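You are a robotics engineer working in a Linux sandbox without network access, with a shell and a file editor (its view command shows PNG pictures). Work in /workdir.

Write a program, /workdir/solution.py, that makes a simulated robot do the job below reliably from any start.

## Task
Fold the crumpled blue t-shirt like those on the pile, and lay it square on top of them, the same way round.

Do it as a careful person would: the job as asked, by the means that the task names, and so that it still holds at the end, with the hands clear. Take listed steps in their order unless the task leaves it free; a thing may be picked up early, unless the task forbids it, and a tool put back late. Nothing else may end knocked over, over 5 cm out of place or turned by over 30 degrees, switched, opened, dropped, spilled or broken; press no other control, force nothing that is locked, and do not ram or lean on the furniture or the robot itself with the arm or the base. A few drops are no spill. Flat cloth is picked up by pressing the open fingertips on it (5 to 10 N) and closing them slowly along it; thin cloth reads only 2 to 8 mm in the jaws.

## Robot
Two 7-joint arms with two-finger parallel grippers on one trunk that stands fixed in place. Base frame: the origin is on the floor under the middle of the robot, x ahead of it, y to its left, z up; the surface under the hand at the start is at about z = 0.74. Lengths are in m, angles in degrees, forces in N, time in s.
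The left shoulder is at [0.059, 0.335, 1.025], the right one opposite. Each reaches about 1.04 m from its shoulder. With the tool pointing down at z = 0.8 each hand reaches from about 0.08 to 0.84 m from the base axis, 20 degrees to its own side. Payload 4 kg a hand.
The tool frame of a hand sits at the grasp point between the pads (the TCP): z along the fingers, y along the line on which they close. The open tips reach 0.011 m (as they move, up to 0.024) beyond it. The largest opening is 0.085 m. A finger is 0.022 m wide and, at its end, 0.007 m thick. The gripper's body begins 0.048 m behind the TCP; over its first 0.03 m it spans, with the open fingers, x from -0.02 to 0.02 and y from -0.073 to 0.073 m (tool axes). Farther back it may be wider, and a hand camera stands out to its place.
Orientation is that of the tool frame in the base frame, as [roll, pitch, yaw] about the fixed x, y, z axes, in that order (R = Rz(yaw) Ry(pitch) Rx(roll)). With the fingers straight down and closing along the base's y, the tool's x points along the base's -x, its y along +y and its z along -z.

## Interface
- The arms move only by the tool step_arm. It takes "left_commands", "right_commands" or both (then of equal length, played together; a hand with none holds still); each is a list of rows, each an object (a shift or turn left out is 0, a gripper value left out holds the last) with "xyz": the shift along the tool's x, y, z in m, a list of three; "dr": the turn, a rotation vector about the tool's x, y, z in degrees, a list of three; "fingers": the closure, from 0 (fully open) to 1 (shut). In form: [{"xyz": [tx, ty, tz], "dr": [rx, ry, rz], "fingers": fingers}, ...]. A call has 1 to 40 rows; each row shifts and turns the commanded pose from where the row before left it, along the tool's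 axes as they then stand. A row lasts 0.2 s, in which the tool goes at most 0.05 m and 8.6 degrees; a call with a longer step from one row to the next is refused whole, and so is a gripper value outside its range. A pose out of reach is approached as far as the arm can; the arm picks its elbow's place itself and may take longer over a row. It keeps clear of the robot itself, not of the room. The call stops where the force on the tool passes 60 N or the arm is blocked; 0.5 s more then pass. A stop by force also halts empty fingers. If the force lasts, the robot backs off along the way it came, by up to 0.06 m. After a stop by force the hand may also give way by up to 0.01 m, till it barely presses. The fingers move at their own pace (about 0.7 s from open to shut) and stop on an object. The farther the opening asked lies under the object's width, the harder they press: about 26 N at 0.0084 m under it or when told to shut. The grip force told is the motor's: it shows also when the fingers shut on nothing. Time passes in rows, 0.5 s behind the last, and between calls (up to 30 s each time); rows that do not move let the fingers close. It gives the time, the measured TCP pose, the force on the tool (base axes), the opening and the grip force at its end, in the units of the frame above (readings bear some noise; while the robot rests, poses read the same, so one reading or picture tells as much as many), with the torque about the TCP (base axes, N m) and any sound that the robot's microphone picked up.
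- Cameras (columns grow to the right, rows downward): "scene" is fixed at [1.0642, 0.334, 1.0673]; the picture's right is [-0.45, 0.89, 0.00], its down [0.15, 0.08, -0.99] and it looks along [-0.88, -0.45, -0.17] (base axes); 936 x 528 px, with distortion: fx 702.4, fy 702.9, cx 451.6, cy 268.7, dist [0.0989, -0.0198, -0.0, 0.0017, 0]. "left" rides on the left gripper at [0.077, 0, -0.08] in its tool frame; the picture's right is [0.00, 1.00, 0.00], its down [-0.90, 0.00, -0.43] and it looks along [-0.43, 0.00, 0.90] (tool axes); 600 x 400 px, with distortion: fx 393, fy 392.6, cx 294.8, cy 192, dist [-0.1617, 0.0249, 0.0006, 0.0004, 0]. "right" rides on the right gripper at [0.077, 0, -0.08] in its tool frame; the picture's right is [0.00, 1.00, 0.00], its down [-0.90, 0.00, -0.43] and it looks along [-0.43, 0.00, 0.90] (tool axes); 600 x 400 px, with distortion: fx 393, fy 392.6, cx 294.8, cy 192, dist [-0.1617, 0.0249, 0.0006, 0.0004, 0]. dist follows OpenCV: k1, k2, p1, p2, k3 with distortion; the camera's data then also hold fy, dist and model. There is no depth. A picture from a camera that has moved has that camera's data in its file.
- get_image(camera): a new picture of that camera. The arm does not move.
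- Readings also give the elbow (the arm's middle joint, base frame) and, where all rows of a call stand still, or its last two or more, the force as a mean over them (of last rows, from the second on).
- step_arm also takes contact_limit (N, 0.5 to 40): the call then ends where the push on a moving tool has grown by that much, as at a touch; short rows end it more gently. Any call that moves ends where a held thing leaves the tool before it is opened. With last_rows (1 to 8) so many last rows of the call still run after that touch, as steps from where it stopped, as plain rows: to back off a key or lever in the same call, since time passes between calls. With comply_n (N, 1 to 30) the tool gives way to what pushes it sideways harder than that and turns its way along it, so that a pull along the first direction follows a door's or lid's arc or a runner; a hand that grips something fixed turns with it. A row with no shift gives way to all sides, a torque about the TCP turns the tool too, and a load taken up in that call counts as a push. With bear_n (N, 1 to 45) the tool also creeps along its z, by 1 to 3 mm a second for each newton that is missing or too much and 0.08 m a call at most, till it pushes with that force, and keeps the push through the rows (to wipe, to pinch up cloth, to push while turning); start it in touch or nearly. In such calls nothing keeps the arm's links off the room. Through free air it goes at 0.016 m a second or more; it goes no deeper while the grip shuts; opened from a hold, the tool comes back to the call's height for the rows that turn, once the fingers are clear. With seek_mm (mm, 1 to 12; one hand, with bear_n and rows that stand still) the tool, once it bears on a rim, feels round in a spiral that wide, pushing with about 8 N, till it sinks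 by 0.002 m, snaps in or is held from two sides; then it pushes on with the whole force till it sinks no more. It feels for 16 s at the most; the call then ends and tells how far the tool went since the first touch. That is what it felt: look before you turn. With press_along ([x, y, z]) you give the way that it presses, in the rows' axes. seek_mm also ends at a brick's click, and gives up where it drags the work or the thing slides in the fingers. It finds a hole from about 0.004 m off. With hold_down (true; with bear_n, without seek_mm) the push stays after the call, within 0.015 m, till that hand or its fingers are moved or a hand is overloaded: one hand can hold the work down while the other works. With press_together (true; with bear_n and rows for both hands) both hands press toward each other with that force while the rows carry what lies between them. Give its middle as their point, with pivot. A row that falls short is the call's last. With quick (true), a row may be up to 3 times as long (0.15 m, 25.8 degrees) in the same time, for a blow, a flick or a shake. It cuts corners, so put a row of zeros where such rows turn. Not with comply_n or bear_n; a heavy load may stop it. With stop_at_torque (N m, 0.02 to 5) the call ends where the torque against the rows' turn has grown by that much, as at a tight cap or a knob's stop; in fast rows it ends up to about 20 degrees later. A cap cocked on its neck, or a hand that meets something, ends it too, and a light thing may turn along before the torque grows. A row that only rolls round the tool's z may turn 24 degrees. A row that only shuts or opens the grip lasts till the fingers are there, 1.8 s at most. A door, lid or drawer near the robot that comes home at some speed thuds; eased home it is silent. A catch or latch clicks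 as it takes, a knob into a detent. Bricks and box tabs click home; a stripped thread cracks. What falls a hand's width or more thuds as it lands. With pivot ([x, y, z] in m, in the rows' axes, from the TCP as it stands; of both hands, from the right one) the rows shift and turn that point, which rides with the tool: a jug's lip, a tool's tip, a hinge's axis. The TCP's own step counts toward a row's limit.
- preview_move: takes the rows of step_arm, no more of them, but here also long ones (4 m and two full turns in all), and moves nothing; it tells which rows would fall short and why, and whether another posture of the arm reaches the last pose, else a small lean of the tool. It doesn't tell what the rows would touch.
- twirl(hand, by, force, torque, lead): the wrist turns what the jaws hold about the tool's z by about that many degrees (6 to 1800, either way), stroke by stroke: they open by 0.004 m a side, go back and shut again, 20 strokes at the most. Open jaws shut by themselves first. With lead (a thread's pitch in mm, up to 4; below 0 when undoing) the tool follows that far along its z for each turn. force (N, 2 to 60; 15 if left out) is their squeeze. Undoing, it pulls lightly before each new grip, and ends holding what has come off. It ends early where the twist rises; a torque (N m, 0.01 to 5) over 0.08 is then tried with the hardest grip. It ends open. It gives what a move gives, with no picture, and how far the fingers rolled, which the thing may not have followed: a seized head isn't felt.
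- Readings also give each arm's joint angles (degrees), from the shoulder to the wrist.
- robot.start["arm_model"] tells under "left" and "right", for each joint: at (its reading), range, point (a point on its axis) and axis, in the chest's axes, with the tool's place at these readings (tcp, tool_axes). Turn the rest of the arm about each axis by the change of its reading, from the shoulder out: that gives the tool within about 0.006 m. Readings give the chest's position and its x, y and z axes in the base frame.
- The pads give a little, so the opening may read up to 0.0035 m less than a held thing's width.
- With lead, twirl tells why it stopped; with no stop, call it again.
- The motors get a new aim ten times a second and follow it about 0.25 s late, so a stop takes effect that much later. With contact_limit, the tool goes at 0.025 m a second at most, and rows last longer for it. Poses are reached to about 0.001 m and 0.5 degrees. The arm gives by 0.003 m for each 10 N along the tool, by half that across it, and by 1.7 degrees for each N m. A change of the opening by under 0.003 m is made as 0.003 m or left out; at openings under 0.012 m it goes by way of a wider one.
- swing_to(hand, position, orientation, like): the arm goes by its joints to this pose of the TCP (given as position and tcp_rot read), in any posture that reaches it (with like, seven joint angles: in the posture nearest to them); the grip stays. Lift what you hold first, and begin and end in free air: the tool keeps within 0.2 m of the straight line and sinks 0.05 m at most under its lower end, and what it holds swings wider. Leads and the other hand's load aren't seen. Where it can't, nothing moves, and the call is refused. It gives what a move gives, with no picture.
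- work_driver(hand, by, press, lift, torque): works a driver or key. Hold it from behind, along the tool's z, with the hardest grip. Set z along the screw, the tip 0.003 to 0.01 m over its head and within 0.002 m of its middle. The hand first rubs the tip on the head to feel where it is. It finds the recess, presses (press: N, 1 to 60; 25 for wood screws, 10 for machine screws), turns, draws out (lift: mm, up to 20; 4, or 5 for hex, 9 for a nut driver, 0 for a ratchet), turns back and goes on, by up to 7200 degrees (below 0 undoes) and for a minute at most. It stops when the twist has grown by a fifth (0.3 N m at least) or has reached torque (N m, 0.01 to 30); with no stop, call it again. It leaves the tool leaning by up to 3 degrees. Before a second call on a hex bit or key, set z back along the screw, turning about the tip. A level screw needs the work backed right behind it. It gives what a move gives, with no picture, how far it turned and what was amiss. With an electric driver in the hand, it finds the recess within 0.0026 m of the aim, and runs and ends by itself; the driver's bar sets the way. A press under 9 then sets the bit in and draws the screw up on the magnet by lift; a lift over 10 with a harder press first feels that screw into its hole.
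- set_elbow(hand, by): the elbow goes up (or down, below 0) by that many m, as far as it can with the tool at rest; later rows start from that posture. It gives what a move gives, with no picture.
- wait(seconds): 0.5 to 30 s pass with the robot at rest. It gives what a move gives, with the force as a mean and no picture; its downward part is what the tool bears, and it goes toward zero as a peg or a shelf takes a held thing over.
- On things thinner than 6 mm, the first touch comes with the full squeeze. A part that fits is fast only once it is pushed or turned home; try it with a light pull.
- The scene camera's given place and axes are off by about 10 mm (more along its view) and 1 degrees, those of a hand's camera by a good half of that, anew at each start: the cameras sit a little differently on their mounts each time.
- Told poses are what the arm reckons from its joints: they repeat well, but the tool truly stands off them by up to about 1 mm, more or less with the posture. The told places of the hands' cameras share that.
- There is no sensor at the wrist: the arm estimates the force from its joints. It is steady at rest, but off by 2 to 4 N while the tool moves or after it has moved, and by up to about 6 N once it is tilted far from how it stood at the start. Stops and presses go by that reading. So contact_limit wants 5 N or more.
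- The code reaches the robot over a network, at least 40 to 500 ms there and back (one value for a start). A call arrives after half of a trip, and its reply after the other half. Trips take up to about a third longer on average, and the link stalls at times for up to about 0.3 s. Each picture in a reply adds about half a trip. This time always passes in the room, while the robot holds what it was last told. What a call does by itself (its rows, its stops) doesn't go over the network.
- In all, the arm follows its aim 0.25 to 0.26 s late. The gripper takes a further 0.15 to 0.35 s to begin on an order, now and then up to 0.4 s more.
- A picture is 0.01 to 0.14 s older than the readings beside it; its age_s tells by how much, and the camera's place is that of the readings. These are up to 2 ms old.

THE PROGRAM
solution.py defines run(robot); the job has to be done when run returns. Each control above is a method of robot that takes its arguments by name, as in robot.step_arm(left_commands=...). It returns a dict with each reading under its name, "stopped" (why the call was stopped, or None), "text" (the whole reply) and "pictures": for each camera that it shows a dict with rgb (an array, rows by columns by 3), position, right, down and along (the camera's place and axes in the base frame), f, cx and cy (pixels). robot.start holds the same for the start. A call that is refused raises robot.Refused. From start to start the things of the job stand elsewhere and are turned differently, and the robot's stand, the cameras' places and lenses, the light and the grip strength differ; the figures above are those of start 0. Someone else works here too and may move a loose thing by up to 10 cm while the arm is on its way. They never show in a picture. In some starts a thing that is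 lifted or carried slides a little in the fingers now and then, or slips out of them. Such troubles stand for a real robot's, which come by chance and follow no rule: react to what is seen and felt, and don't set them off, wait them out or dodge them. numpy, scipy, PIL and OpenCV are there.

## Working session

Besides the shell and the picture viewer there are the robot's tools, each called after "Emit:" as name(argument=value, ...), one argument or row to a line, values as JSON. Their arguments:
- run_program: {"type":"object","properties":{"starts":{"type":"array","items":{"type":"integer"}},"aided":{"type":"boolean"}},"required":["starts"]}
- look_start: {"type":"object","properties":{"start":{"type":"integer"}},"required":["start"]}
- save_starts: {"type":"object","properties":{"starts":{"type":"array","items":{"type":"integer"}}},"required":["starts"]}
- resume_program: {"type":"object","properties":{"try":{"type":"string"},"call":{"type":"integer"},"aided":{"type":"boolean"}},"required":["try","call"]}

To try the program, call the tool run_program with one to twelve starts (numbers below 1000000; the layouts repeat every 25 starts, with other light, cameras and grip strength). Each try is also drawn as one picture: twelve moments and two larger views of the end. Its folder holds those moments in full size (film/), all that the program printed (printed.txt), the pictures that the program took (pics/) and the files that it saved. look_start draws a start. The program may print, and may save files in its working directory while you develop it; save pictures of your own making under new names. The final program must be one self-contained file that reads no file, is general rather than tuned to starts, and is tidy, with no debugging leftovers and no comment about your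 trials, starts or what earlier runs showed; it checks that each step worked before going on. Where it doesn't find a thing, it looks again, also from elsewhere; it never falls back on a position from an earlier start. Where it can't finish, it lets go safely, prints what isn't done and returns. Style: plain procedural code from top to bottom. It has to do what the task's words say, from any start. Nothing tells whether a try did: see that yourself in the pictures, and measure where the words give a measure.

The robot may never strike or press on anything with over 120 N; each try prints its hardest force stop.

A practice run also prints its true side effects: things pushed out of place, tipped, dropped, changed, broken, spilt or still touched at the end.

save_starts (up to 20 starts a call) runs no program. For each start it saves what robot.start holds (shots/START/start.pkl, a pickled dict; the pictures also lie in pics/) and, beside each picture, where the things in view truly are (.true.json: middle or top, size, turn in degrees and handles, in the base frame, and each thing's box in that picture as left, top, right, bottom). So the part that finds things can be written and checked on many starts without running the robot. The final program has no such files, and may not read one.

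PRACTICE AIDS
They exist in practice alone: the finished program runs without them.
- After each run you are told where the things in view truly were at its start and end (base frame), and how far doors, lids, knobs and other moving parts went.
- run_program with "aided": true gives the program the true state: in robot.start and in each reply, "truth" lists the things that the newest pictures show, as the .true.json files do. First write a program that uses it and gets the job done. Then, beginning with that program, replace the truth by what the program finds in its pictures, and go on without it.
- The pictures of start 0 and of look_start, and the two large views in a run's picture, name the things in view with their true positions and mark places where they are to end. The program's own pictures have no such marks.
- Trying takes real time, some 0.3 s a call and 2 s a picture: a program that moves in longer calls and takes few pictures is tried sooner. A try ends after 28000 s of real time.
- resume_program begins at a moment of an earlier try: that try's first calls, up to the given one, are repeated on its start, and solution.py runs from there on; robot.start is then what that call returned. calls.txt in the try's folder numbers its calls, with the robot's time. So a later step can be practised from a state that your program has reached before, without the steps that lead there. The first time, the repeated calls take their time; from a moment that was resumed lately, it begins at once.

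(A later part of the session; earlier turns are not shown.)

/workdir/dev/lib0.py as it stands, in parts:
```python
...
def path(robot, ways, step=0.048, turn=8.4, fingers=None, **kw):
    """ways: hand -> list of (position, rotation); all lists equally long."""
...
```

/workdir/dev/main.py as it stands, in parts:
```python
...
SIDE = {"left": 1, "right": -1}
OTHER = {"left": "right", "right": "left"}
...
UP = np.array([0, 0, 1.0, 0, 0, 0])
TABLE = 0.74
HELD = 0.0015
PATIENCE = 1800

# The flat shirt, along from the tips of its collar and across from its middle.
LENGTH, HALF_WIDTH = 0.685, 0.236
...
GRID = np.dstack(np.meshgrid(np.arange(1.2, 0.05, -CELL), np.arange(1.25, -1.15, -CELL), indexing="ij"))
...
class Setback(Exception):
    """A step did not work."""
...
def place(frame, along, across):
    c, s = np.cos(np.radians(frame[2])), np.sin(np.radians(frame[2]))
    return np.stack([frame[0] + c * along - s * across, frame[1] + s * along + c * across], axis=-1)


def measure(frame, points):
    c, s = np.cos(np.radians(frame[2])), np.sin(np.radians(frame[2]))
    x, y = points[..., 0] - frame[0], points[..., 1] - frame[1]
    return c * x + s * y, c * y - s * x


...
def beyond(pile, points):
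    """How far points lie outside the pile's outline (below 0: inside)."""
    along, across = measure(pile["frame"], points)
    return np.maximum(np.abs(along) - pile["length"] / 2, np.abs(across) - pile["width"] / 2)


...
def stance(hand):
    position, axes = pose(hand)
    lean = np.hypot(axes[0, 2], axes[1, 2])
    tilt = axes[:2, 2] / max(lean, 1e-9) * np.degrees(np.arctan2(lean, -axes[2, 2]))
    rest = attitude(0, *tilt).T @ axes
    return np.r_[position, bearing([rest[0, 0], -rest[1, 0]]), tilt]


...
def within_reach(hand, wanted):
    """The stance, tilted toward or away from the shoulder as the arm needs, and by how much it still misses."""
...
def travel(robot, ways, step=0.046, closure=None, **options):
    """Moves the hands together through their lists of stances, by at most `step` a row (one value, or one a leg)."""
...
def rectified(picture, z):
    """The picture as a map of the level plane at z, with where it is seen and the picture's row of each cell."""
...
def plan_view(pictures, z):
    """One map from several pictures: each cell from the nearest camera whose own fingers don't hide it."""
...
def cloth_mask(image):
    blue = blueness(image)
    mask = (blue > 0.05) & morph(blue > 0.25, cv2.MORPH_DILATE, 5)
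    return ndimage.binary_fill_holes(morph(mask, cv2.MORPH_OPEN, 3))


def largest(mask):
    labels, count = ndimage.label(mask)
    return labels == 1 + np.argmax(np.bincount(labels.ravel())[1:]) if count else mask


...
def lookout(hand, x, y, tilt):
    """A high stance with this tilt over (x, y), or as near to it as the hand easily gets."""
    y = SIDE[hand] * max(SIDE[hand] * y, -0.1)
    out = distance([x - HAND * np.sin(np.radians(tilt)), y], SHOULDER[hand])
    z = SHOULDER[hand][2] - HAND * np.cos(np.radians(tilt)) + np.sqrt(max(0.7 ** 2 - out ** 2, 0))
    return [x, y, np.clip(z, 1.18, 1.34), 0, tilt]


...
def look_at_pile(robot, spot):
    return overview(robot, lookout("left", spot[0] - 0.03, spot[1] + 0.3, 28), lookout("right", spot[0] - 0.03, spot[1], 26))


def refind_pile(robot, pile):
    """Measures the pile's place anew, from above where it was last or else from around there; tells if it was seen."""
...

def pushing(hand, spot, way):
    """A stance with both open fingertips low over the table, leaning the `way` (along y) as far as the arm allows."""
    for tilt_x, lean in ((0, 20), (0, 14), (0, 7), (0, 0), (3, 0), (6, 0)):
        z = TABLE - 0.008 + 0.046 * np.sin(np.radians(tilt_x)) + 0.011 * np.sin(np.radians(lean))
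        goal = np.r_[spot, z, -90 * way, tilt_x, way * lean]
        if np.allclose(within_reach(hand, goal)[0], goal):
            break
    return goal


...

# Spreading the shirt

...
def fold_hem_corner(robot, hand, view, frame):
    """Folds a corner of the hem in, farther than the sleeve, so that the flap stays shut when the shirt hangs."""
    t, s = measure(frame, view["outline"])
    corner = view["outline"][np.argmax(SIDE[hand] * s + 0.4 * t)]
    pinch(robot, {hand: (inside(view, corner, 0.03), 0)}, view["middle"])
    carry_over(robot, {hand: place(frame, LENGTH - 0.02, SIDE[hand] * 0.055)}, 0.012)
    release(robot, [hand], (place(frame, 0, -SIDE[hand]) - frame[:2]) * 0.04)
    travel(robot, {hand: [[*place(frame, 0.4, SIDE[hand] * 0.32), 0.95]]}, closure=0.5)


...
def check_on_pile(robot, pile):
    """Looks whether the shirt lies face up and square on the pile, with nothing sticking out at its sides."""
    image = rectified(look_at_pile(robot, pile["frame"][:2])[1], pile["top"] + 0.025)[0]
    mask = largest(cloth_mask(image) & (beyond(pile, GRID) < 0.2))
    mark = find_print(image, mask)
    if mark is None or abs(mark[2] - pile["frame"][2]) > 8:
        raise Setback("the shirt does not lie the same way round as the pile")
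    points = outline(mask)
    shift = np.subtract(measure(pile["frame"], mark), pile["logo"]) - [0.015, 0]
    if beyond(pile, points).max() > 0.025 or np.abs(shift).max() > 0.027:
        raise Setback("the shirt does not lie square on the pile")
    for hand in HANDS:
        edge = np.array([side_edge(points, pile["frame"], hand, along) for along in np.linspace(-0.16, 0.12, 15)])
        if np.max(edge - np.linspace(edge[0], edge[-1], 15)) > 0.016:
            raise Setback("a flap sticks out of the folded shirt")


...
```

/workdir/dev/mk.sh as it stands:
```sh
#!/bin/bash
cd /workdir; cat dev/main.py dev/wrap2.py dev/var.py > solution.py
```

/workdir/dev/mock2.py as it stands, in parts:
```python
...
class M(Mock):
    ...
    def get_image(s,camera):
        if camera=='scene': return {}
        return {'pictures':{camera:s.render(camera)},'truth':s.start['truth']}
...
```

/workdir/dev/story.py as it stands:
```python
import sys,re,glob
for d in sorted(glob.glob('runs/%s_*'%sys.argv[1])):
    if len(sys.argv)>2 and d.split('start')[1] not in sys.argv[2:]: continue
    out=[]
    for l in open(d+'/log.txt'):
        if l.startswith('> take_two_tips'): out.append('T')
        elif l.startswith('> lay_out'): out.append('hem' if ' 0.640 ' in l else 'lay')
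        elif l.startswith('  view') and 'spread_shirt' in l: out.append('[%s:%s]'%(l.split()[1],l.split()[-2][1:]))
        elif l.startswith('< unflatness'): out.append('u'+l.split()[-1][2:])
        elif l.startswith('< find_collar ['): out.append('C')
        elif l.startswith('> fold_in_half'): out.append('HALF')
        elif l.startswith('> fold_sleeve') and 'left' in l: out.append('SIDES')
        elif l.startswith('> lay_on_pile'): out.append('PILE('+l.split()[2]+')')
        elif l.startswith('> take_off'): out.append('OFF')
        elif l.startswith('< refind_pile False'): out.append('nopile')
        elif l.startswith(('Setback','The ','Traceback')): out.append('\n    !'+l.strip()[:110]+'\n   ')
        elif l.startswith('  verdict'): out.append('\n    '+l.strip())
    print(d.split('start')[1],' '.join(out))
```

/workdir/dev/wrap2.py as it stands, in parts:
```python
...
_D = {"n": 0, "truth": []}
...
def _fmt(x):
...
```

View /workdir/dev/m.png

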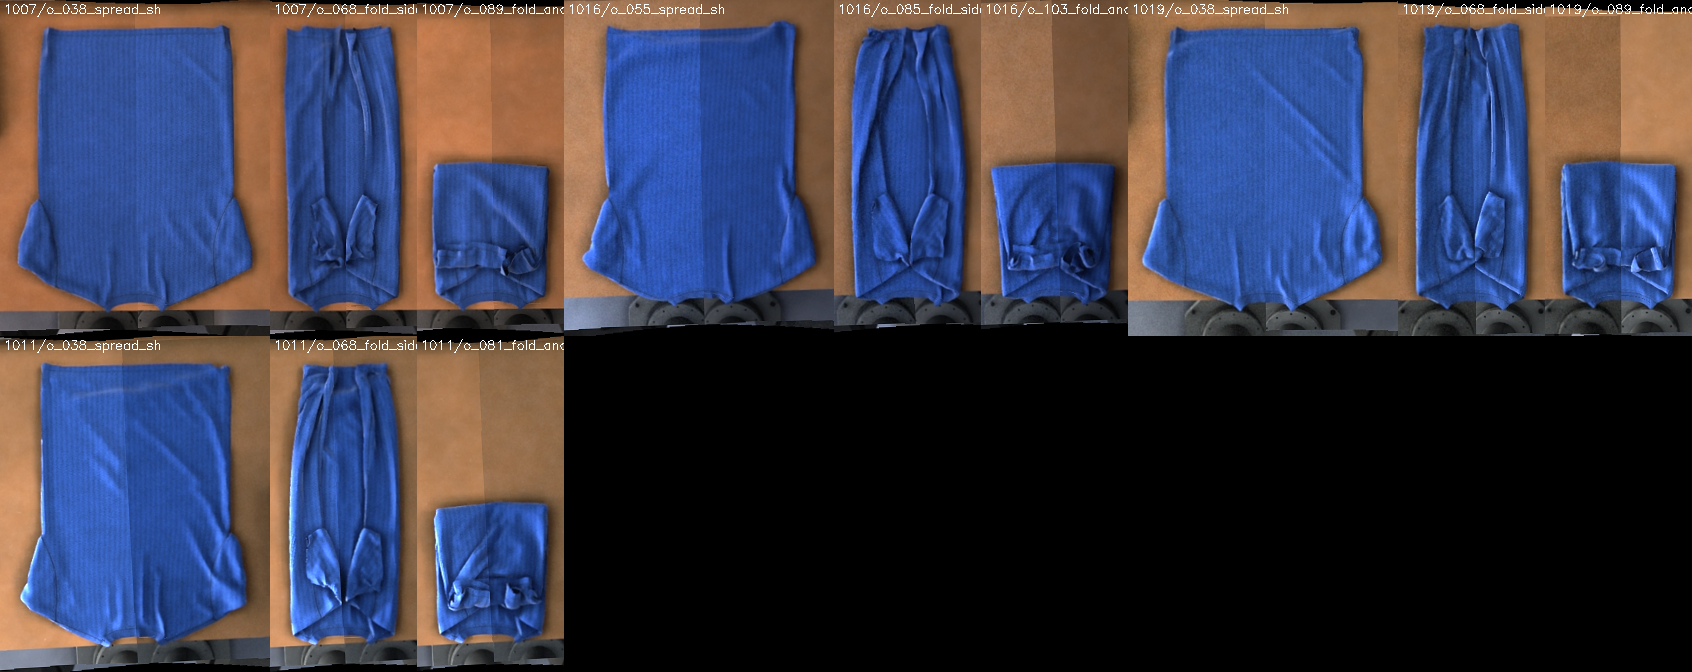

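```bash
cd /workdir; ls -d runs/02[0-6]_* | sed 's/runs\///' | tr '\n' ' '; echo; for r in 022 023 024 025; do d=$(ls -d runs/${r}_* | head -1); echo $d; grep -v '^   #' $d/log.txt | grep -E 'view .* fold|truth' | cut -c1-330 | tail -5; done; cat dev/t_reg.py | head -40
```

```text
020_start75 021_start75 022_start75 023_start300 023_start306 023_start315 023_start326 023_start335 023_start341 023_start353 023_start362 023_start369 023_start380 023_start389 023_start395 024_start400 024_start426 024_start445 024_start455 024_start485 024_start487 024_start515 024_start517 024_start532 024_start556 024_start564 024_start591 025_start601 025_start602 025_start609 025_start612 025_start619 025_start620 025_start635 025_start643 025_start654 025_start663 025_start683 025_start689 026_start1000 026_start1003 026_start1005 026_start1006 026_start1007 026_start1011 026_start1015 026_start1016 026_start1017 026_start1019 026_start1022 026_start1023 
runs/022_start75
runs/023_start300
  truth [('works ', [0.534, -0.022, 0.771], None, None, [[0.629, -0.133, 0.766], [0.608, 0.108, 0.742], [0.377, 0.01, 0.745], [0.368, -0.079, 0.745]], 0.843, [0.544, 0.011, 0.742])]
runs/024_start400
  view 55 fold_sides [[0.969, 0.257, 0.753], [0.935, -0.176, 0.742], [0.419, 0.017, 0.753], [0.464, 0.099, 0.749]] [0.333, 0.08, 0.742] 0.6 0.778
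  view 68 fold_sides [[0.97, 0.078, 0.765], [0.983, -0.007, 0.768], [0.428, 0.015, 0.758], [0.469, 0.099, 0.749]] [0.333, 0.08, 0.742] 0.48 0.779
  truth [('works ', [0.508, 0.072, 0.754], None, None, [[0.665, 0.21, 0.757], [0.35, 0.204, 0.742], [0.342, -0.045, 0.75], [0.64, -0.069, 0.768]], 0.803, [0.333, 0.08, 0.742])]
  view 78 fold_and_stack [[0.377, 0.126, 0.746], [0.391, 0.039, 0.788], [0.423, 0.015, 0.749], [0.468, 0.099, 0.748]] [0.333, 0.08, 0.742] 0.27 0.803
  truth [('works ', [0.507, -0.447, 0.812], None, None, [[0.678, -0.579, 0.808], [0.676, -0.32, 0.812], [0.358, -0.302, 0.819], [0.361, -0.576, 0.824]], 0.836, [0.689, -0.446, 0.8])]
runs/025_start601
  truth [('works ', [0.473, 0.106, 0.754], None, None, [[0.642, 0.228, 0.758], [0.295, 0.245, 0.752], [0.278, -0.01, 0.754], [0.616, -0.051, 0.763]], 0.805, [0.28, 0.124, 0.743])]
  view 229 fold_and_stack [[0.381, 0.159, 0.767], [0.374, 0.073, 0.771], [0.376, 0.057, 0.759], [0.386, 0.175, 0.75]] [0.28, 0.124, 0.743] 0.29 0.805
  truth [('works ', [0.465, -0.438, 0.813], None, None, [[0.664, -0.568, 0.817], [0.66, -0.299, 0.806], [0.308, -0.314, 0.825], [0.308, -0.574, 0.825]], 0.844, [0.675, -0.429, 0.798])]
  truth [('works ', [0.465, -0.438, 0.813], None, None, [[0.664, -0.568, 0.817], [0.66, -0.299, 0.806], [0.308, -0.314, 0.825], [0.308, -0.574, 0.825]], 0.844, [0.675, -0.429, 0.798])]
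  truth [('works ', [0.463, -0.186, 0.813], None, None, [[0.663, -0.313, 0.817], [0.657, -0.044, 0.806], [0.305, -0.063, 0.824], [0.307, -0.324, 0.824]], 0.844, [0.673, -0.174, 0.798])]
import sys,glob,re,numpy as np
rows=[]
for run in sys.argv[1:]:
  for d in sorted(glob.glob('runs/%s*'%run)):
    L=open(d+'/log.txt').read().split('\n'); fr=None
    for i,l in enumerate(L):
        m=re.search(r'frame: (\[.*?\]), length',l)
        if m and 'pile_outline' in l: fr=eval(m[1])
        if l.startswith('  edges'):
            e=np.array(eval(l[l.index('[['):l.index(']]')+2])); ln=eval(l[l.index('len')+4:])
        if l.startswith('< find_fold'): ff=eval(l[12:])
        if l.startswith('> lay_on_pile'): fr0=fr; st=[]; on=True
        if l.startswith('   #') and 'st' in dir() and ' l p' in l and ' r p' in l: st.append(l)
        if l.startswith('  truth'): tr=eval(l[8:])
        if l.startswith('  verdict'):
            lg=eval(l[l.index('['):l.index(']')+1]); turn=float(l.split('turn')[1].split()[0]); b=float(l.split('beyond')[1].split()[0])
            ed=[eval(x) for x in re.findall(r'\[[^\]]*\]',l)[1:]]
            sh=[t for t in tr if t[0].startswith('works')][0]; pl=[t for t in tr if not t[0].startswith('works')]
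            pc=pl[-1][1] if pl else None
            tl=re.findall(r' ([lr]) p\[[^\]]*\]\[([^\]]*)\] F\[[^\]]*\] w([\d.]+)',st[3])
            print(d[5:8],d[-3:],'len',ln,'w %.3f'%ff[1],'ang %5.1f'%ff[0][2],'pile %.2f %.2f %.1f'%tuple(fr0),'| logo %6.3f %6.3f'%tuple(lg),'turn %4.1f'%turn,'b %.3f'%b,'far mid %6.3f'%((ed[0][-2]-ed[1][-2])/2),'neck',np.round(np.subtract(sh[6][:2],fr0[:2]),3).tolist(),'top',sh[5],[t[1] for t in tl][0])
```

```bash
cd /workdir; cat > dev/t_hem.py <<'E'
import sys,glob,re,numpy as np
sys.path.insert(0,'dev'); import main as M
for run in sys.argv[1:]:
  for d in sorted(glob.glob('runs/%s_*'%run)):
    L=open(d+'/log.txt').read().split('\n'); fr=None; out=[]
    for l in L:
        if l.startswith('< hem_frame ['): fr=eval(l[12:])
        if l.startswith('> fold_sleeve') and 'left' in l: out=[]
        if l.startswith('  view') and ('fold_sides' in l or 'fold_and_stack' in l) and '[[' in l:
            c=np.array(eval(l[l.index('[['):l.index(']]')+2]))
            t,s=M.measure(fr,c[:2,:2]); o=np.argsort(-s)
            out.append(' '.join('(%3d %4d %2d)'%(t[i]*1000,s[i]*1000,(c[i,2]-.74)*1000) for i in (0,1)))
        if l.startswith('> lay_on_pile'): print(d[5:8],d[-3:],' | '.join(out))
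E
python3 dev/t_hem.py 024 025; cat runs/026_start1007/printed.txt | head -20; grep -n 'own_corners' -r runs/026_start1007/*.txt | head -3
```

```text
024 400 (651  212 13) (646 -221  2) | (664   33 25) (682  -50 28) | ( 69   42  6) ( 89  -43 48)
024 455 (641  218  2) (641 -239  5) | (661   60 10) (670  -36 23) | ( 74   59 18) ( 97  -30 18)
024 485 (686  123  6) (634 -199  1) | (674   55  7) (644  -67 10) | (142   -1 31) (112  -76 30)
024 515 (644  229  2) (660 -217  2) | (668   41 20) (672  -51 14) | ( 98   64 51) ( 85  -45 58)
024 517 (694  124 18) (637 -200 10) | (672   23  6) (653  -57 12) | (146   23 44) (109  -70 27)
024 532 (649  214  2) (657 -228 14) | (669   74  8) (666  -75 17) | (147   77 42) (115  -76 43)
024 556 (637  236  9) (633 -231  8) | (663   49 34) (664  -55 12) | ( 80   48 62) ( 52  -61 13)
024 591 (660  223 13) (656 -223  6) | (665   44 23) (676  -73 28) | ( 45   67 22) ( 53  -58 14)
025 601 (645  237 11) (653 -236  4) | (662   34 21) (664  -48 10) | (127   15 61) (107  -29 52)
025 601 (652  223  2) (684 -147 17) | (660   34 17) (664  -23 31) | (120   48 27) (120  -37 31)
025 602 (632  237  2) (649 -226  5) | (676   44 20) (667  -49 25) | (134   60 64) ( 96  -44 47)
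025 602 (639  232  2) (624 -229  6) | (663   36 18) (659  -25 27) | (134   49 50) (111   -9 29)
025 609 (648  244  2) (649 -231  2) | (664   21 18) (673  -50 11) | ( 84   18  7) (119  -55 10)
025 612 (645  215  2) (647 -215  3) | (669   57 15) (663  -50 13) | (142   51 50) (107  -22 18)
025 612 (694   99 19) (651 -237  2) | (683   34  7) (669  -46 12) | (158   40 34) ( 86  -75 18)
025 619 (644  228  2) (636 -234  5) | (662   17 18) (667  -43 11) | (139   30 60) (108  -65 43)
025 620 (641  222  3) (639 -228 12) | (647   50 14) (670  -36 11) | (144   51 56) ( 82  -42 15)
025 635 (652  228  2) (636 -212  2) | (668   31 11) (660  -46 12) | (138   57 42) ( 77  -68 32)
025 643 (652  221  2) (648 -225  9) | (671   32 20) (673  -44 13) | (109   24 26) (113  -42 13)
025 654 (649  229  2) (661 -222  4) | (670   42 14) (667  -51 14) | (153   55 49) (129  -38 21)
025 663 (649  231  2) (645 -221  2) | (672   32 16) (656  -33 28) | (131   45 44) ( 91  -50 40)
025 683 (647  227  2) (629 -208 13) | (661   30 21) (648  -43 19) | (132   24 64) (147  -31 24)
025 683 (637  230 17) (645 -207  2) | (671   27 27) (651  -33 22) | (147   46 74) (149  -54 18)
025 689 (639  231  3) (637 -216  3) | (667   32 18) (652  -57 25) | (128   51 59) ( 83  -58 19)
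025 689 (636  233  6) (644 -223 15) | (669   38 19) (651  -45 10) | (143   38 53) (124  -45 23)
```

```bash
cd /workdir; cat dev/var_push.py; cat dev/mock2.py | head -70; grep -v '^   #' runs/031_start779/log.txt | cut -c1-220 | head -30
```

```text
def _variant(n):
    global _run
    lean, dz = [(20, 0.0015), (20, 0.004), (12, 0), (12, 0.003), (12, 0.006), (6, 0), (6, 0.004), (6, 0.008), (0, 0), (0, 0.004), (0, 0.008), (20, 0)][(n // 25) % 12]
    def _run(robot):
        readings.update(robot.start)
        table, pile = survey(robot)
        pile.update(shift=0.0, covered=False)
        print("kind", lean, dz)
        for way in (-1, 1):
            x, y = pile["frame"][:2]
            edge = y - way * pile["width"] / 2
            stops = [np.r_[x, edge + way * a, TABLE - 0.0095 + 0.011 * np.sin(np.radians(lean)) + dz, -90 * way, 0, way * lean] for a in (-0.045, 0, 0.05, 0.1, 0.15, 0.2, 0.16)]
            travel(robot, {"right": [stops[0] + 0.15 * UP], "left": [lookout("left", 0.5, 0.3, 30)]}, closure=0.0)
            travel(robot, {"right": stops[:2]}, [0.03, 0.015])
            F = []
            for s in stops[2:-1]:
                travel(robot, {"right": [s]}, 0.015); F.append((int(readings["right_force"][1]), int(readings["right_force"][2]), round(stance("right")[2] - s[2], 4)))
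            print("forces", _fmt(F))
            travel(robot, {"right": [stops[-1], stops[-1] + 0.15 * UP]}, [0.015, 0.04])
            pile["frame"] += [0, way * 0.2, 0]
            refind_pile(robot, pile)
"""Kinematic stand-in with a crude renderer; the shirt's shape follows the program's stage."""
import sys, os, json, runpy, numpy as np, cv2
sys.path.insert(0,'/workdir/dev')
from mock import Mock
from scipy.spatial.transform import Rotation as Rot
HALF=np.array([(0,0.022),(0.075,0),(0.095,0.018),(0.198,0.063),(0.28,0.11),(0.29,0.16),(0.237,0.273),(0.236,0.685)])
FLAT=np.vstack([HALF,HALF[::-1]*[-1,1]])[:,::-1]
def sym(h): h=np.array(h); return np.vstack([h,h[::-1]*[1,-1]])
def put(fr,p):
    c,s=np.cos(np.radians(fr[2])),np.sin(np.radians(fr[2])); p=np.array(p,float)
    return np.column_stack([fr[0]+c*p[:,0]-s*p[:,1],fr[1]+s*p[:,0]+c*p[:,1]])
class M(Mock):
    def __init__(s,i):
        super().__init__(i)
        T=s.start['truth']; s.pile=np.array(max((t for t in T if t['name'].startswith('folded')),key=lambda t:t['centre'][2])['centre'][:2]); s.p0=s.pile.copy()
        s.xf=s.pile[0]-0.239; sh=[t for t in T if t['name']=='works t-shirt'][0]; c=np.array(sh['centre'][:2]); tip=np.array(sh['own_corners'][3][:2])
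        a=np.arctan2(*(tip-c)[::-1]); s.shirt=np.array([tip]+[c+0.13*np.array([np.cos(a+k),np.sin(a+k)]) for k in np.linspace(0.3,6,12)])
        s.noise=cv2.GaussianBlur(np.random.RandomState(0).randn(900,1600).astype('f'),(0,0),2.5)*0.15
        for h in('left','right'): s.start['pictures'][h]=s.render(h)
    def render(s,h):
        pic=dict(s.start['pictures'][h]); p,R,_,_=s.arm[h].fk(s.q[h])
        pic['position']=p+R@[0.077,0,-0.08]; pic['right']=R@[0,1,0]; pic['down']=R@[-0.9028,0,-0.43]; pic['along']=R@[-0.43,0,0.9028]
        uv=np.dstack(np.meshgrid(np.arange(600.),np.arange(400.))).reshape(-1,1,2)
        n=cv2.undistortPoints(uv,np.array([[pic['f'],0,pic['cx']],[0,pic['fy'],pic['cy']],[0,0,1]]),np.array(pic['dist'])).reshape(400,600,2)
        ray=n[...,:1]*pic['right']+n[...,1:]*pic['down']+pic['along']
        def hit(z): return pic['position'][:2]+ray[...,:2]*((z-pic['position'][2])/np.minimum(ray[...,2:],-1e-3))
        def cell(q): return ((q+[0.2,1.5])/0.002)
        tex=np.zeros((900,1600,3),'f')+(80,80,90)
        a,b=cell(np.array([s.xf,s.p0[1]-0.41])).astype(int),cell(np.array([s.xf+0.765,s.p0[1]+1.29])).astype(int)
        tex[a[0]:b[0],a[1]:b[1]]=(150,100,65); tex*=1+s.noise[...,None]
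        a=cell(np.array([s.xf+0.42,s.p0[1]+0.99])).astype(int); tex[a[0]:b[0],a[1]:b[1]]=130
        if s.shirt is not None: cv2.fillPoly(tex,[cell(s.shirt)[:,::-1].round().astype(np.int32)],(35,65,140))
        q=cell(hit(0.742)).astype('f'); im=cv2.remap(tex,q[...,1],q[...,0],cv2.INTER_LINEAR)
        for z in(0.745,0.76,0.78,0.799):
            d=hit(z)-s.pile; im[(abs(d[...,0])<0.177)&(abs(d[...,1])<0.138)]=(35,65,140)
        im[(abs(d[...,0]+0.009)<0.025)&(abs(d[...,1])<0.025)]=(230,200,70)
        im[(abs(d[...,0]+0.065)<0.008)&(abs(d[...,1])<0.08)]=(220,220,230)
        pic['rgb']=np.clip(im,0,255).astype(np.uint8); return pic
    def get_image(s,camera):
        if camera=='scene': return {}
        return {'pictures':{camera:s.render(camera)},'truth':s.start['truth']}
    def step_arm(s,**kw):
        r=super().step_arm(**kw)
        f=sys._getframe(1); st={}
        while f: st.setdefault(f.f_code.co_name,f.f_locals); f=f.f_back
        if 'slide_pile' in st:
            L=st['slide_pile']
            if 'stops' in L and 'refind_pile' not in st: s.pile=np.array([s.pile[0],L['y']+L['push']])
        elif 'lay_by_tips' in st and 'lay_out' in st: s.shirt=put([s.xf,st['lay_out']['frame'][1],0],sym([(0.05,0.37),(0.13,0.3),(0.13,0.24),(0.545,0.236)]))
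        elif 'lay_out' in st: s.shirt=put(st['lay_out']['frame'],FLAT)
        elif 'take_two_tips' in st and 'carry' in st: L=st['take_two_tips']; s.shirt=put([L['x'],L['y'],0],[(0,-0.15),(0.1,0),(0.1,0.2),(-0.1,0.2),(-0.08,0)])
        elif 'fold_sleeve' in st: s.shirt=put(st['fold_sleeve']['frame'],sym([(0.02,0),(0,0.075),(0.04,0.15),(0.4,0.143),(0.64,0.235),(0.685,0.13)]))
        elif 'fold_hem_corner' in st: s.shirt=put(st['fold_hem_corner']['frame'],sym([(0.02,0),(0,0.075),(0.04,0.148),(0.685,0.122)]))
        elif 'fold_in_half' in st: s.shirt=put(st['fold_in_half']['frame'],sym([(0.02,0),(0,0.075),(0.04,0.148),(0.365,0.137)]))
        elif 'lay_on_pile' in st: s.shirt=None
        elif 'take_off' in st or 'let_go' in st:
            c=(st.get('take_off') or st.get('let_go'))['lane'][:2]+[0.25,0]
            if 'take_off' in st or s.shirt is None: s.shirt=np.array([c+0.16*np.array([np.cos(k),1.2*np.sin(k)]) for k in np.linspace(0,6,12)])
        return r
if __name__=='__main__':
    for a in sys.argv[1:]:
        d=f'/tmp/mock/x_start{a}'; os.makedirs(d,exist_ok=True); os.chdir(d); os.system('rm -f o_*')
        m=M(int(a)); runpy.run_path('/workdir/solution.py')['run'](m)
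        print(a,'t=%.0f'%m.t,'xf %.2f'%m.xf,m.p0,flush=True); os.system("grep  'SHORT\\|Error\\|^< shift\\|^< choose\\|^Setback\\|^The\\|REFUSED' log.txt | sed 's/ t=.*\\[.\\(left\\|right\\) SHORT/ \\1 SHORT/' | cut -c1-170 | head -12")
tune None
> survey t=0 call 0
  view 5 survey [[0.451, 0.017, 0.742], [0.511, -0.067, 0.741], [0.605, 0.08, 0.741], [0.365, -0.03, 0.741]] [0.523, 0.077, 0.742] 0.16 0.843
  view 8 survey [[0.451, 0.017, 0.742], [0.511, -0.067, 0.741], [0.605, 0.08, 0.741], [0.365, -0.03, 0.741]] [0.523, 0.077, 0.742] 0.16 0.843
< logo_height 0.793
  truth [('works ', [0.523, 0.043, 0.77], None, None, [[0.643, -0.042, 0.765], [0.562, 0.188, 0.741], [0.362, 0.035, 0.745], [0.375, -0.054, 0.745]], 0.843, [0.523, 0.077, 0.742])]
< pile_outline {frame: [0.535, -0.44, 0.707], length: 0.356, width: 0.276, top: 0.793, logo: (-0.006, 0.001)}
  view 14 table_edges [[0.451, 0.017, 0.742], [0.511, -0.067, 0.741], [0.605, 0.08, 0.741], [0.365, -0.03, 0.741]] [0.523, 0.077, 0.742] 0.16 0.843
< survey ({front: 0.302, back: 1.062, right: -0.850, left: 0.546}, {frame: [0.535, -0.44, 0.707], length: 0.356, width: 0.276, top: 0.793, logo: (-0.006, 0.001)})
kind 6 0.008
forces ((2, 0, 0.001), (10, 11, 0.005), (16, 20, 0.006), (22, 33, 0.006))
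Traceback (most recent call last):
  File "solution.py", line 1000, in run
    _run(_Proxy(robot))
    ~~~~^^^^^^^^^^^^^^^
  File "solution.py", line 1024, in _run
    travel(robot, {"right": [stops[-1], stops[-1] + 0.15 * UP]}, [0.015, 0.04])
    ~~~~~~^^^^^^^^^^^^^^^^^^^^^^^^^^^^^^^^^^^^^^^^^^^^^^^^^^^^^^^^^^^^^^^^^^^^^
  File "solution.py", line 165, in travel
    raise Setback(stopped)
<run_path>.Setback: stopped in row 6 (right hand): the held thing left the tool; the commanded pose is now the measured one
```

```bash
cd /workdir; cp dev/main.py dev/main_026.py; python3 - <<'E'
s=open('dev/main.py').read()
a=s.index('def pushing('); b=s.index('# Spreading the shirt')
s=s[:a]+'''def pushing(hand, x, ys, way):
    """Stances along y with both open fingertips just over the table, leaning a little the `way` if the arm allows."""
    for nearer, lean in ((0, 6), (0, 0), (0.015, 0), (0.03, 0), (0.03, -4)):
        z = TABLE - 0.009 + 0.011 * abs(np.sin(np.radians(lean)))
        stops = [np.r_[x - nearer, y, z, -90 * way, 0, way * lean] for y in ys]
        if all(np.allclose(within_reach(hand, stop)[0], stop) for stop in stops):
            break
    return stops


def slide_pile(robot, pile, shift):
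    """Pushes the pile by its lowest shirt till it stands `shift` to the left of where it was found."""
    for _ in range(5):
        push = shift - pile["shift"]
        if abs(push) < 0.015:
            return
        refind_pile(robot, pile)
        x, y = pile["frame"][:2]
        way = np.sign(push)
        edge = y - way * (pile["width"] / 2 + 0.012)
        hand = "left" if edge + push / 2 > 0 else "right"
        stops = pushing(hand, x, edge + np.linspace(0, push, 4), way)
        back = np.array([0, -0.035 * way, 0.004, 0, 0, 0])
        aside = SIDE[hand] * min(SIDE[hand] * (edge + push / 2) - 0.65, -0.3)
        travel(robot, {hand: [stops[0] + back + 0.15 * UP], OTHER[hand]: [lookout(OTHER[hand], 0.5, aside, 30)]}, closure=0.0)
        travel(robot, {hand: [stops[0] + back]}, 0.03)
        travel(robot, {hand: stops}, 0.015, contact_limit=12)
        pile["frame"][1] += way * max(way * (stance(hand)[1] - edge), 0)
        travel(robot, {hand: [stance(hand) + back, stance(hand) + back + 0.15 * UP]}, [0.015, 0.04])
        refind_pile(robot, pile)
        pile["shift"] += pile["frame"][1] - y
    raise Setback("the pile does not slide")


'''+s[b:]
old=s[s.index('    image = rectified(look_at_pile(robot, pile["frame"][:2])[1], pile["top"] + 0.025)[0]'):s.index('    mask = largest(cloth_mask(image) & (beyond(pile, GRID) < 0.2))')]
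s=s.replace(old,'''    edges = [place(pile["frame"], 0, side * pile["width"] / 2) for side in (1, -1)]
    image = plan_view([look_at_pile(robot, edge)[1] for edge in edges], pile["top"] + 0.025)
''')
s=s.replace('"""Looks whether the shirt lies face up and square on the pile, with nothing sticking out at its sides."""','"""Looks down along both sides of the pile whether the shirt lies face up and square, with nothing sticking out."""')
s=s.replace('place(frame, LENGTH - 0.02, SIDE[hand] * 0.055)','place(frame, LENGTH - 0.02, SIDE[hand] * HEM_IN)').replace('PATIENCE = 1800\n','PATIENCE = 1800\nHEM_IN = 0.055\n')
open('dev/main.py','w').write(s)
E
cat > dev/var.py <<'E'
def _variant(n):
    global PATIENCE, HEM_IN, carry
    PATIENCE = 500
    HEM_IN = (0.055, 0.025)[(n // 25) % 2]
    print("HEM_IN", HEM_IN)
    c0 = carry
    def carry(robot, ways, step=0.046):
        c0(robot, ways, step)
        if _sys._getframe(1).f_code.co_name == "lay_on_pile":
            p = robot.get_image(camera="right")["pictures"]["right"]
            print("  hang", _fmt((stance("left")[:3] + stance("right")[:3]) / 2), _D.get("shirt", {}).get("own_corners"))
E
bash dev/mk.sh; python3 dev/mock2.py 15 19 20 10 14 7 1 16 2>&1 | cut -c1-200
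```

```text
15 t=219 xf 0.35 [ 0.589 -0.69 ]
< choose_lane ([0.32, -0.03, 0.0], 0.060)
< choose_lane ([0.32, -0.19, 0.0], 0.123)
< shift_for_lane 0.000
< choose_lane ([0.32, -0.03, 0.0], 0.060)
< shift_for_reach 0.309
The shirt lies folded on the pile.
19 t=216 xf 0.35 [ 0.589 -0.64 ]
< choose_lane ([0.32, -0.01, 0.0], 0.057)
< choose_lane ([0.32, -0.14, 0.0], 0.100)
< shift_for_lane 0.000
< choose_lane ([0.32, -0.01, 0.0], 0.057)
< shift_for_reach 0.261
The shirt lies folded on the pile.
20 t=211 xf 0.20 [ 0.439 -0.74 ]
< choose_lane ([0.25, -0.2, 0.0], 0.026)
< choose_lane ([0.2, -0.27, 0.0], 0.015)
< shift_for_lane 0.000
< choose_lane ([0.25, -0.2, 0.0], 0.026)
< shift_for_reach 0.215
The shirt lies folded on the pile.
10 t=216 xf 0.20 [0.439 0.06 ]
< choose_lane ([0.17, 0.6, -16.0], 0.107)
< choose_lane ([0.2, 0.35, -8.0], 0.017)
< shift_for_lane -0.250
< choose_lane ([0.2, 0.35, -8.0], 0.017)
< shift_for_reach 0.000
The shirt lies folded on the pile.
14 t=215 xf 0.25 [ 0.489 -0.09 ]
< choose_lane ([0.23, 0.48, -16.0], 0.057)
< choose_lane ([0.25, 0.2, -4.0], 0.012)
< shift_for_lane -0.250
< choose_lane ([0.25, 0.2, -4.0], 0.012)
< shift_for_reach 0.000
The shirt lies folded on the pile.
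7 t=215 xf 0.30 [ 0.539 -0.64 ]
< choose_lane ([0.3, 0.02, 0.0], 0.021)
< choose_lane ([0.27, -0.14, 0.0], 0.035)
< shift_for_lane 0.000
< choose_lane ([0.3, 0.02, 0.0], 0.021)
< shift_for_reach 0.205
The shirt lies folded on the pile.
1 t=216 xf 0.25 [ 0.489 -0.19 ]
< choose_lane ([0.25, 0.38, -12.0], 0.034)
< choose_lane ([0.26, 0.1, -4.0], 0.007)
< shift_for_lane -0.250
< choose_lane ([0.26, 0.1, -4.0], 0.007)
< shift_for_reach 0.000
The shirt lies folded on the pile.
16 t=226 xf 0.35 [ 0.589 -0.29 ]
< choose_lane ([0.32, 0.249, 0.0], 0.162)
< choose_lane ([0.32, -0.001, 0.0], 0.063)
< shift_for_lane -0.250
< choose_lane ([0.32, -0.001, 0.0], 0.063)
< shift_for_reach 0.159
The shirt lies folded on the pile.
```

Emit:
run_program(
  starts=[1026,1027,1033,1035,1038,1040,1043,1045,1054,1059,1062,1064],
  aided=true,
)

```text
start 1026: the program ran to its end; ended at 403 s after 161 calls; force stops 0; side effects: none; picture: runs/032_start1026/film.png
truly, at the start (base frame, m): works t-shirt middle [0.559, 0.282, 0.77], its own corners (two of the hem, then the upper outer ends) [[0.49, 0.248, 0.742], [0.559, 0.171, 0.741], [0.637, 0.327, 0.741], [0.41, 0.193, 0.741]], the middle of its top edge [0.556, 0.316, 0.742], 16% lying open; folded works t-shirt middle [0.489, -0.19, 0.789], turned -90.0 degrees; folded works t-shirt middle [0.5, -0.182, 0.769], turned -89.0 degrees; folded works t-shirt middle [0.496, -0.192, 0.749], turned -91.0 degrees
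truly, at the end (base frame, m): works t-shirt middle [0.453, -0.182, 0.813], its own corners (two of the hem, then the upper outer ends) [[0.558, -0.124, 0.809], [0.518, -0.226, 0.809], [0.569, -0.271, 0.8], [0.557, -0.121, 0.813]], the middle of its top edge [0.667, -0.183, 0.801], 31% lying open

start 1027: the program ran to its end; ended at 324 s after 114 calls; force stops 0; side effects: none; picture: runs/032_start1027/film.png
truly, at the start (base frame, m): works t-shirt middle [0.521, -0.016, 0.77], its own corners (two of the hem, then the upper outer ends) [[0.458, -0.06, 0.742], [0.538, -0.125, 0.741], [0.591, 0.041, 0.741], [0.387, -0.126, 0.741]], the middle of its top edge [0.512, 0.018, 0.742], 16% lying open; folded works t-shirt middle [0.489, -0.39, 0.789], turned -90.0 degrees; folded works t-shirt middle [0.5, -0.382, 0.769], turned -89.0 degrees; folded works t-shirt middle [0.496, -0.392, 0.749], turned -91.0 degrees
truly, at the end (base frame, m): works t-shirt middle [0.453, -0.393, 0.816], its own corners (two of the hem, then the upper outer ends) [[0.557, -0.34, 0.81], [0.56, -0.422, 0.815], [0.551, -0.479, 0.801], [0.525, -0.35, 0.825]], the middle of its top edge [0.651, -0.396, 0.8], 28% lying open

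start 1033: the program ran to its end; ended at 496 s after 169 calls; force stops 0; side effects: none; picture: runs/032_start1033/film.png
truly, at the start (base frame, m): works t-shirt middle [0.494, 0.07, 0.77], its own corners (two of the hem, then the upper outer ends) [[0.417, 0.065, 0.742], [0.451, -0.032, 0.741], [0.583, 0.082, 0.741], [0.322, 0.044, 0.741]], the middle of its top edge [0.504, 0.103, 0.742], 16% lying open; folded works t-shirt middle [0.439, -0.34, 0.789], turned -90.0 degrees; folded works t-shirt middle [0.45, -0.332, 0.769], turned -89.0 degrees; folded works t-shirt middle [0.446, -0.342, 0.749], turned -91.0 degrees
truly, at the end (base frame, m): works t-shirt middle [0.403, -0.338, 0.817], its own corners (two of the hem, then the upper outer ends) [[0.496, -0.288, 0.802], [0.437, -0.373, 0.816], [0.508, -0.393, 0.802], [0.515, -0.269, 0.801]], the middle of its top edge [0.619, -0.355, 0.8], 29% lying open

start 1035: the program ran to its end; ended at 773 s after 268 calls; force stops 0; side effects: none; picture: runs/032_start1035/film.png
truly, at the start (base frame, m): works t-shirt middle [0.55, 0.468, 0.771], its own corners (two of the hem, then the upper outer ends) [[0.474, 0.466, 0.742], [0.505, 0.367, 0.741], [0.64, 0.477, 0.741], [0.378, 0.448, 0.741]], the middle of its top edge [0.562, 0.5, 0.742], 16% lying open; folded works t-shirt middle [0.439, 0.06, 0.789], turned -90.0 degrees; folded works t-shirt middle [0.45, 0.068, 0.769], turned -89.0 degrees; folded works t-shirt middle [0.446, 0.058, 0.749], turned -91.0 degrees
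truly, at the end (base frame, m): works t-shirt middle [0.411, 0.067, 0.815], its own corners (two of the hem, then the upper outer ends) [[0.526, 0.16, 0.804], [0.487, -0.029, 0.804], [0.506, 0.009, 0.809], [0.499, 0.118, 0.808]], the middle of its top edge [0.615, 0.07, 0.801], 29% lying open

start 1038: the program ran to its end; ended at 347 s after 119 calls; force stops 0; side effects: none; picture: runs/032_start1038/film.png
truly, at the start (base frame, m): works t-shirt middle [0.538, -0.056, 0.77], its own corners (two of the hem, then the upper outer ends) [[0.463, -0.07, 0.742], [0.51, -0.162, 0.741], [0.625, -0.032, 0.741], [0.371, -0.103, 0.741]], the middle of its top edge [0.544, -0.022, 0.742], 16% lying open
truly, at the end (base frame, m): works t-shirt middle [0.5, -0.549, 0.814], its own corners (two of the hem, then the upper outer ends) [[0.642, -0.499, 0.804], [0.638, -0.605, 0.804], [0.573, -0.618, 0.821], [0.58, -0.503, 0.825]], the middle of its top edge [0.678, -0.544, 0.802], 26% lying open

start 1040: the program ran to its end; ended at 349 s after 122 calls; force stops 0; side effects: none; picture: runs/032_start1040/film.png
truly, at the start (base frame, m): works t-shirt middle [0.572, -0.294, 0.77], its own corners (two of the hem, then the upper outer ends) [[0.507, -0.336, 0.742], [0.585, -0.404, 0.741], [0.643, -0.24, 0.741], [0.434, -0.401, 0.741]], the middle of its top edge [0.564, -0.261, 0.742], 16% lying open
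truly, at the end (base frame, m): works t-shirt middle [0.549, -0.694, 0.813], its own corners (two of the hem, then the upper outer ends) [[0.666, -0.617, 0.813], [0.665, -0.784, 0.806], [0.643, -0.788, 0.822], [0.637, -0.629, 0.821]], the middle of its top edge [0.73, -0.689, 0.8], 29% lying open

start 1043: the program ran to its end; ended at 363 s after 119 calls; force stops 0; side effects: none; picture: runs/032_start1043/film.png
truly, at the start (base frame, m): works t-shirt middle [0.502, -0.105, 0.77], its own corners (two of the hem, then the upper outer ends) [[0.433, -0.139, 0.742], [0.502, -0.216, 0.741], [0.579, -0.06, 0.741], [0.353, -0.195, 0.741]], the middle of its top edge [0.499, -0.071, 0.742], 16% lying open; folded works t-shirt middle [0.489, -0.59, 0.789], turned -90.0 degrees; folded works t-shirt middle [0.5, -0.582, 0.769], turned -89.0 degrees; folded works t-shirt middle [0.496, -0.592, 0.749], turned -91.0 degrees
truly, at the end (base frame, m): works t-shirt middle [0.454, -0.592, 0.816], its own corners (two of the hem, then the upper outer ends) [[0.579, -0.533, 0.809], [0.563, -0.63, 0.811], [0.519, -0.651, 0.821], [0.55, -0.535, 0.818]], the middle of its top edge [0.645, -0.598, 0.8], 27% lying open

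start 1045: the program ran to its end; ended at 364 s after 136 calls; force stops 0; side effects: none; picture: runs/032_start1045/film.png
truly, at the start (base frame, m): works t-shirt middle [0.477, -0.332, 0.77], its own corners (two of the hem, then the upper outer ends) [[0.402, -0.344, 0.742], [0.444, -0.438, 0.741], [0.565, -0.312, 0.741], [0.308, -0.373, 0.741]], the middle of its top edge [0.484, -0.298, 0.742], 16% lying open; folded works t-shirt middle [0.439, -0.74, 0.789], turned -90.0 degrees; folded works t-shirt middle [0.45, -0.732, 0.769], turned -89.0 degrees; folded works t-shirt middle [0.446, -0.742, 0.749], turned -91.0 degrees
truly, at the end (base frame, m): works t-shirt middle [0.41, -0.738, 0.816], its own corners (two of the hem, then the upper outer ends) [[0.508, -0.669, 0.807], [0.505, -0.788, 0.806], [0.493, -0.811, 0.827], [0.511, -0.689, 0.808]], the middle of its top edge [0.61, -0.741, 0.8], 29% lying open

start 1054: the program ran to its end; ended at 274 s after 99 calls; force stops 0; side effects: none; picture: runs/032_start1054/film.png
truly, at the start (base frame, m): works t-shirt middle [0.523, 0.043, 0.77], its own corners (two of the hem, then the upper outer ends) [[0.451, 0.017, 0.742], [0.511, -0.067, 0.741], [0.605, 0.079, 0.741], [0.365, -0.03, 0.741]], the middle of its top edge [0.523, 0.077, 0.742], 16% lying open; folded works t-shirt middle [0.539, -0.44, 0.789], turned -90.0 degrees; folded works t-shirt middle [0.55, -0.432, 0.769], turned -89.0 degrees; folded works t-shirt middle [0.546, -0.442, 0.749], turned -91.0 degrees
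truly, at the end (base frame, m): works t-shirt middle [0.513, -0.446, 0.815], its own corners (two of the hem, then the upper outer ends) [[0.629, -0.347, 0.803], [0.609, -0.549, 0.822], [0.597, -0.508, 0.819], [0.589, -0.38, 0.816]], the middle of its top edge [0.705, -0.443, 0.801], 29% lying open

start 1059: the program ran to its end; ended at 305 s after 96 calls; force stops 0; side effects: none; picture: runs/032_start1059/film.png
truly, at the start (base frame, m): works t-shirt middle [0.477, 0.037, 0.77], its own corners (two of the hem, then the upper outer ends) [[0.401, 0.034, 0.742], [0.432, -0.064, 0.741], [0.567, 0.046, 0.741], [0.305, 0.016, 0.741]], the middle of its top edge [0.488, 0.069, 0.742], 16% lying open; folded works t-shirt middle [0.439, -0.44, 0.789], turned -90.0 degrees; folded works t-shirt middle [0.45, -0.432, 0.769], turned -89.0 degrees; folded works t-shirt middle [0.446, -0.442, 0.749], turned -91.0 degrees
truly, at the end (base frame, m): works t-shirt middle [0.41, -0.441, 0.813], its own corners (two of the hem, then the upper outer ends) [[0.519, -0.384, 0.811], [0.507, -0.532, 0.803], [0.498, -0.491, 0.81], [0.494, -0.369, 0.821]], the middle of its top edge [0.601, -0.432, 0.802], 28% lying open

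start 1062: the program ran to its end; ended at 286 s after 102 calls; force stops 0; side effects: none; picture: runs/032_start1062/film.png
truly, at the start (base frame, m): works t-shirt middle [0.466, -0.155, 0.77], its own corners (two of the hem, then the upper outer ends) [[0.391, -0.174, 0.742], [0.444, -0.263, 0.741], [0.55, -0.126, 0.741], [0.302, -0.213, 0.741]], the middle of its top edge [0.469, -0.12, 0.742], 16% lying open; folded works t-shirt middle [0.439, -0.54, 0.789], turned -90.0 degrees; folded works t-shirt middle [0.45, -0.532, 0.769], turned -89.0 degrees; folded works t-shirt middle [0.446, -0.542, 0.749], turned -91.0 degrees
truly, at the end (base frame, m): works t-shirt middle [0.409, -0.543, 0.813], its own corners (two of the hem, then the upper outer ends) [[0.528, -0.486, 0.8], [0.524, -0.627, 0.805], [0.512, -0.628, 0.815], [0.486, -0.488, 0.82]], the middle of its top edge [0.603, -0.531, 0.803], 28% lying open

start 1064: the program ran to its end; ended at 387 s after 128 calls; force stops 0; side effects: none; picture: runs/032_start1064/film.png
truly, at the start (base frame, m): works t-shirt middle [0.554, 0.339, 0.77], its own corners (two of the hem, then the upper outer ends) [[0.501, 0.283, 0.742], [0.593, 0.235, 0.741], [0.61, 0.408, 0.741], [0.446, 0.202, 0.741]], the middle of its top edge [0.539, 0.37, 0.742], 16% lying open; folded works t-shirt middle [0.489, -0.09, 0.789], turned -90.0 degrees; folded works t-shirt middle [0.5, -0.082, 0.769], turned -89.0 degrees; folded works t-shirt middle [0.496, -0.092, 0.749], turned -91.0 degrees
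truly, at the end (base frame, m): works t-shirt middle [0.456, -0.099, 0.813], its own corners (two of the hem, then the upper outer ends) [[0.553, 0.003, 0.807], [0.557, -0.203, 0.809], [0.547, -0.172, 0.807], [0.548, -0.036, 0.807]], the middle of its top edge [0.655, -0.104, 0.801], 31% lying open
```

```bash
cd /workdir; python3 dev/story.py 032 | grep -v '^ *$' | cut -c1-230; python3 dev/final.py 032
```

```text
1026 [27:.16] T lay [45:.61] C lay [54:.73] hem [63:.91] u006 SIDES HALF PILE(t=293) 
    verdict logo [0.024, 0.007] turn 1.1 beyond 0.022 [0.137, 0.142, 0.143, 0.145, 0.146, 0.148, 0.147, 0.147] [0.133, 0.134, 0.136, 0.135, 0.137, 0.136, 0.135, 0.137] 
    !The shirt lies folded on the pile.
1027 [17:.16] T lay [32:.7] hem [41:.84] u025 lay [50:.85] u075 hem [59:.91] u010 SIDES HALF PILE(t=289) 
    verdict logo [0.019, -0.001] turn 1.2 beyond 0.015 [0.136, 0.139, 0.141, 0.14, 0.142, 0.141, 0.143, 0.144] [0.134, 0.135, 0.135, 0.136, 0.14, 0.145, 0.15, 0.15] 
    !The shirt lies folded on the pile.
1033 [17:.16] T lay [32:.72] hem [41:.91] u009 SIDES HALF 
    !Setback: stopped in row 4 (right hand): the held thing left the tool; the commanded pose is now the measured o
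    [81:.46] T lay [96:.58] C lay [105:.72] hem [114:.91] u021 SIDES HALF PILE(t=460) 
    verdict logo [0.041, -0.004] turn -0.6 beyond 0.022 [0.137, 0.14, 0.14, 0.141, 0.143, 0.142, 0.143, 0.145] [0.133, 0.136, 0.136, 0.137, 0.142, 0.146, 0.149, 0.149] 
    !The shirt lies folded on the pile.
1035 [34:.16] T lay [52:.59] T lay [67:.59] C T lay [85:.6] C lay [94:.74] hem 
    !Setback: stopped in row 4 (right hand): the held thing left the tool; the commanded pose is now the measured o
    [105:.47] T lay [120:.62] C lay [129:.74] hem 
    !Setback: stopped in row 5 (right hand): the held thing left the tool; the commanded pose is now the measured o
    [140:.5] T lay [155:.62] C lay [164:.73] hem [173:.88] u014 SIDES HALF PILE(t=660) 
    verdict logo [0.029, 0.012] turn 5.0 beyond 0.014 [0.139, 0.139, 0.143, 0.145, 0.147, 0.149, 0.149, 0.147] [0.133, 0.135, 0.135, 0.137, 0.143, 0.137, 0.137, 0.139] 
    !The shirt lies folded on the pile.
1038 [17:.16] T lay [32:.72] hem [41:.92] u008 SIDES HALF PILE(t=283) 
    verdict logo [0.01, 0.001] turn 0.5 beyond 0.009 [0.137, 0.14, 0.14, 0.141, 0.143, 0.143, 0.144, 0.145] [0.134, 0.133, 0.137, 0.136, 0.14, 0.145, 0.144, 0.142] 
    !The shirt lies folded on the pile.
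1040 [14:.16] T lay [29:.64] C lay [38:.73] hem [47:.9] u021 SIDES HALF PILE(t=286) 
    verdict logo [0.023, 0.001] turn 5.2 beyond 0.018 [0.136, 0.14, 0.142, 0.144, 0.145, 0.147, 0.147, 0.149] [0.142, 0.14, 0.14, 0.14, 0.143, 0.143, 0.143, 0.143] 
    !The shirt lies folded on the pile.
1043 [17:.16] T lay [32:.73] hem [41:.92] u011 SIDES HALF PILE(t=295) 
    verdict logo [0.018, -0.008] turn -4.4 beyond 0.012 [0.135, 0.14, 0.14, 0.14, 0.141, 0.142, 0.144, 0.143] [0.131, 0.133, 0.134, 0.136, 0.137, 0.141, 0.144, 0.144] 
    !The shirt lies folded on the pile.
1045 [17:.16] T lay [32:.71] hem [41:.91] u009 SIDES HALF PILE(t=267) 
    verdict logo [0.025, -0.002] turn 0.4 beyond 0.013 [0.14, 0.139, 0.14, 0.141, 0.142, 0.144, 0.144, 0.143] [0.133, 0.134, 0.135, 0.136, 0.137, 0.138, 0.139, 0.14] 
    !The shirt lies folded on the pile.
1054 [17:.16] T lay [32:.72] hem [41:.91] u008 SIDES HALF PILE(t=241) 
    verdict logo [0.021, -0.006] turn 0.2 beyond 0.012 [0.138, 0.141, 0.143, 0.142, 0.143, 0.144, 0.145, 0.145] [0.134, 0.139, 0.14, 0.138, 0.143, 0.148, 0.149, 0.149] 
    !The shirt lies folded on the pile.
1059 [17:.16] T lay [32:.72] hem [41:.91] u013 SIDES HALF PILE(t=263) 
    verdict logo [0.022, -0.001] turn 0.6 beyond 0.012 [0.136, 0.137, 0.14, 0.14, 0.141, 0.143, 0.144, 0.145] [0.135, 0.133, 0.136, 0.14, 0.143, 0.143, 0.142, 0.143] 
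    !The shirt lies folded on the pile.
1062 [17:.16] T lay [35:.75] hem [44:.93] u014 SIDES HALF PILE(t=252) 
    verdict logo [0.014, 0.004] turn 0.6 beyond 0.013 [0.137, 0.138, 0.14, 0.141, 0.141, 0.142, 0.143, 0.145] [0.133, 0.134, 0.134, 0.139, 0.14, 0.142, 0.145, 0.144] 
    !The shirt lies folded on the pile.
1064 [24:.16] T lay [39:.62] C lay [51:.74] hem [60:.9] u011 SIDES HALF PILE(t=321) 
    verdict logo [0.026, -0.012] turn -0.4 beyond 0.020 [0.143, 0.147, 0.151, 0.155, 0.155, 0.157, 0.143, 0.143] [0.139, 0.139, 0.139, 0.143, 0.143, 0.147, 0.147, 0.145] 
    !The shirt lies folded on the pile.
```

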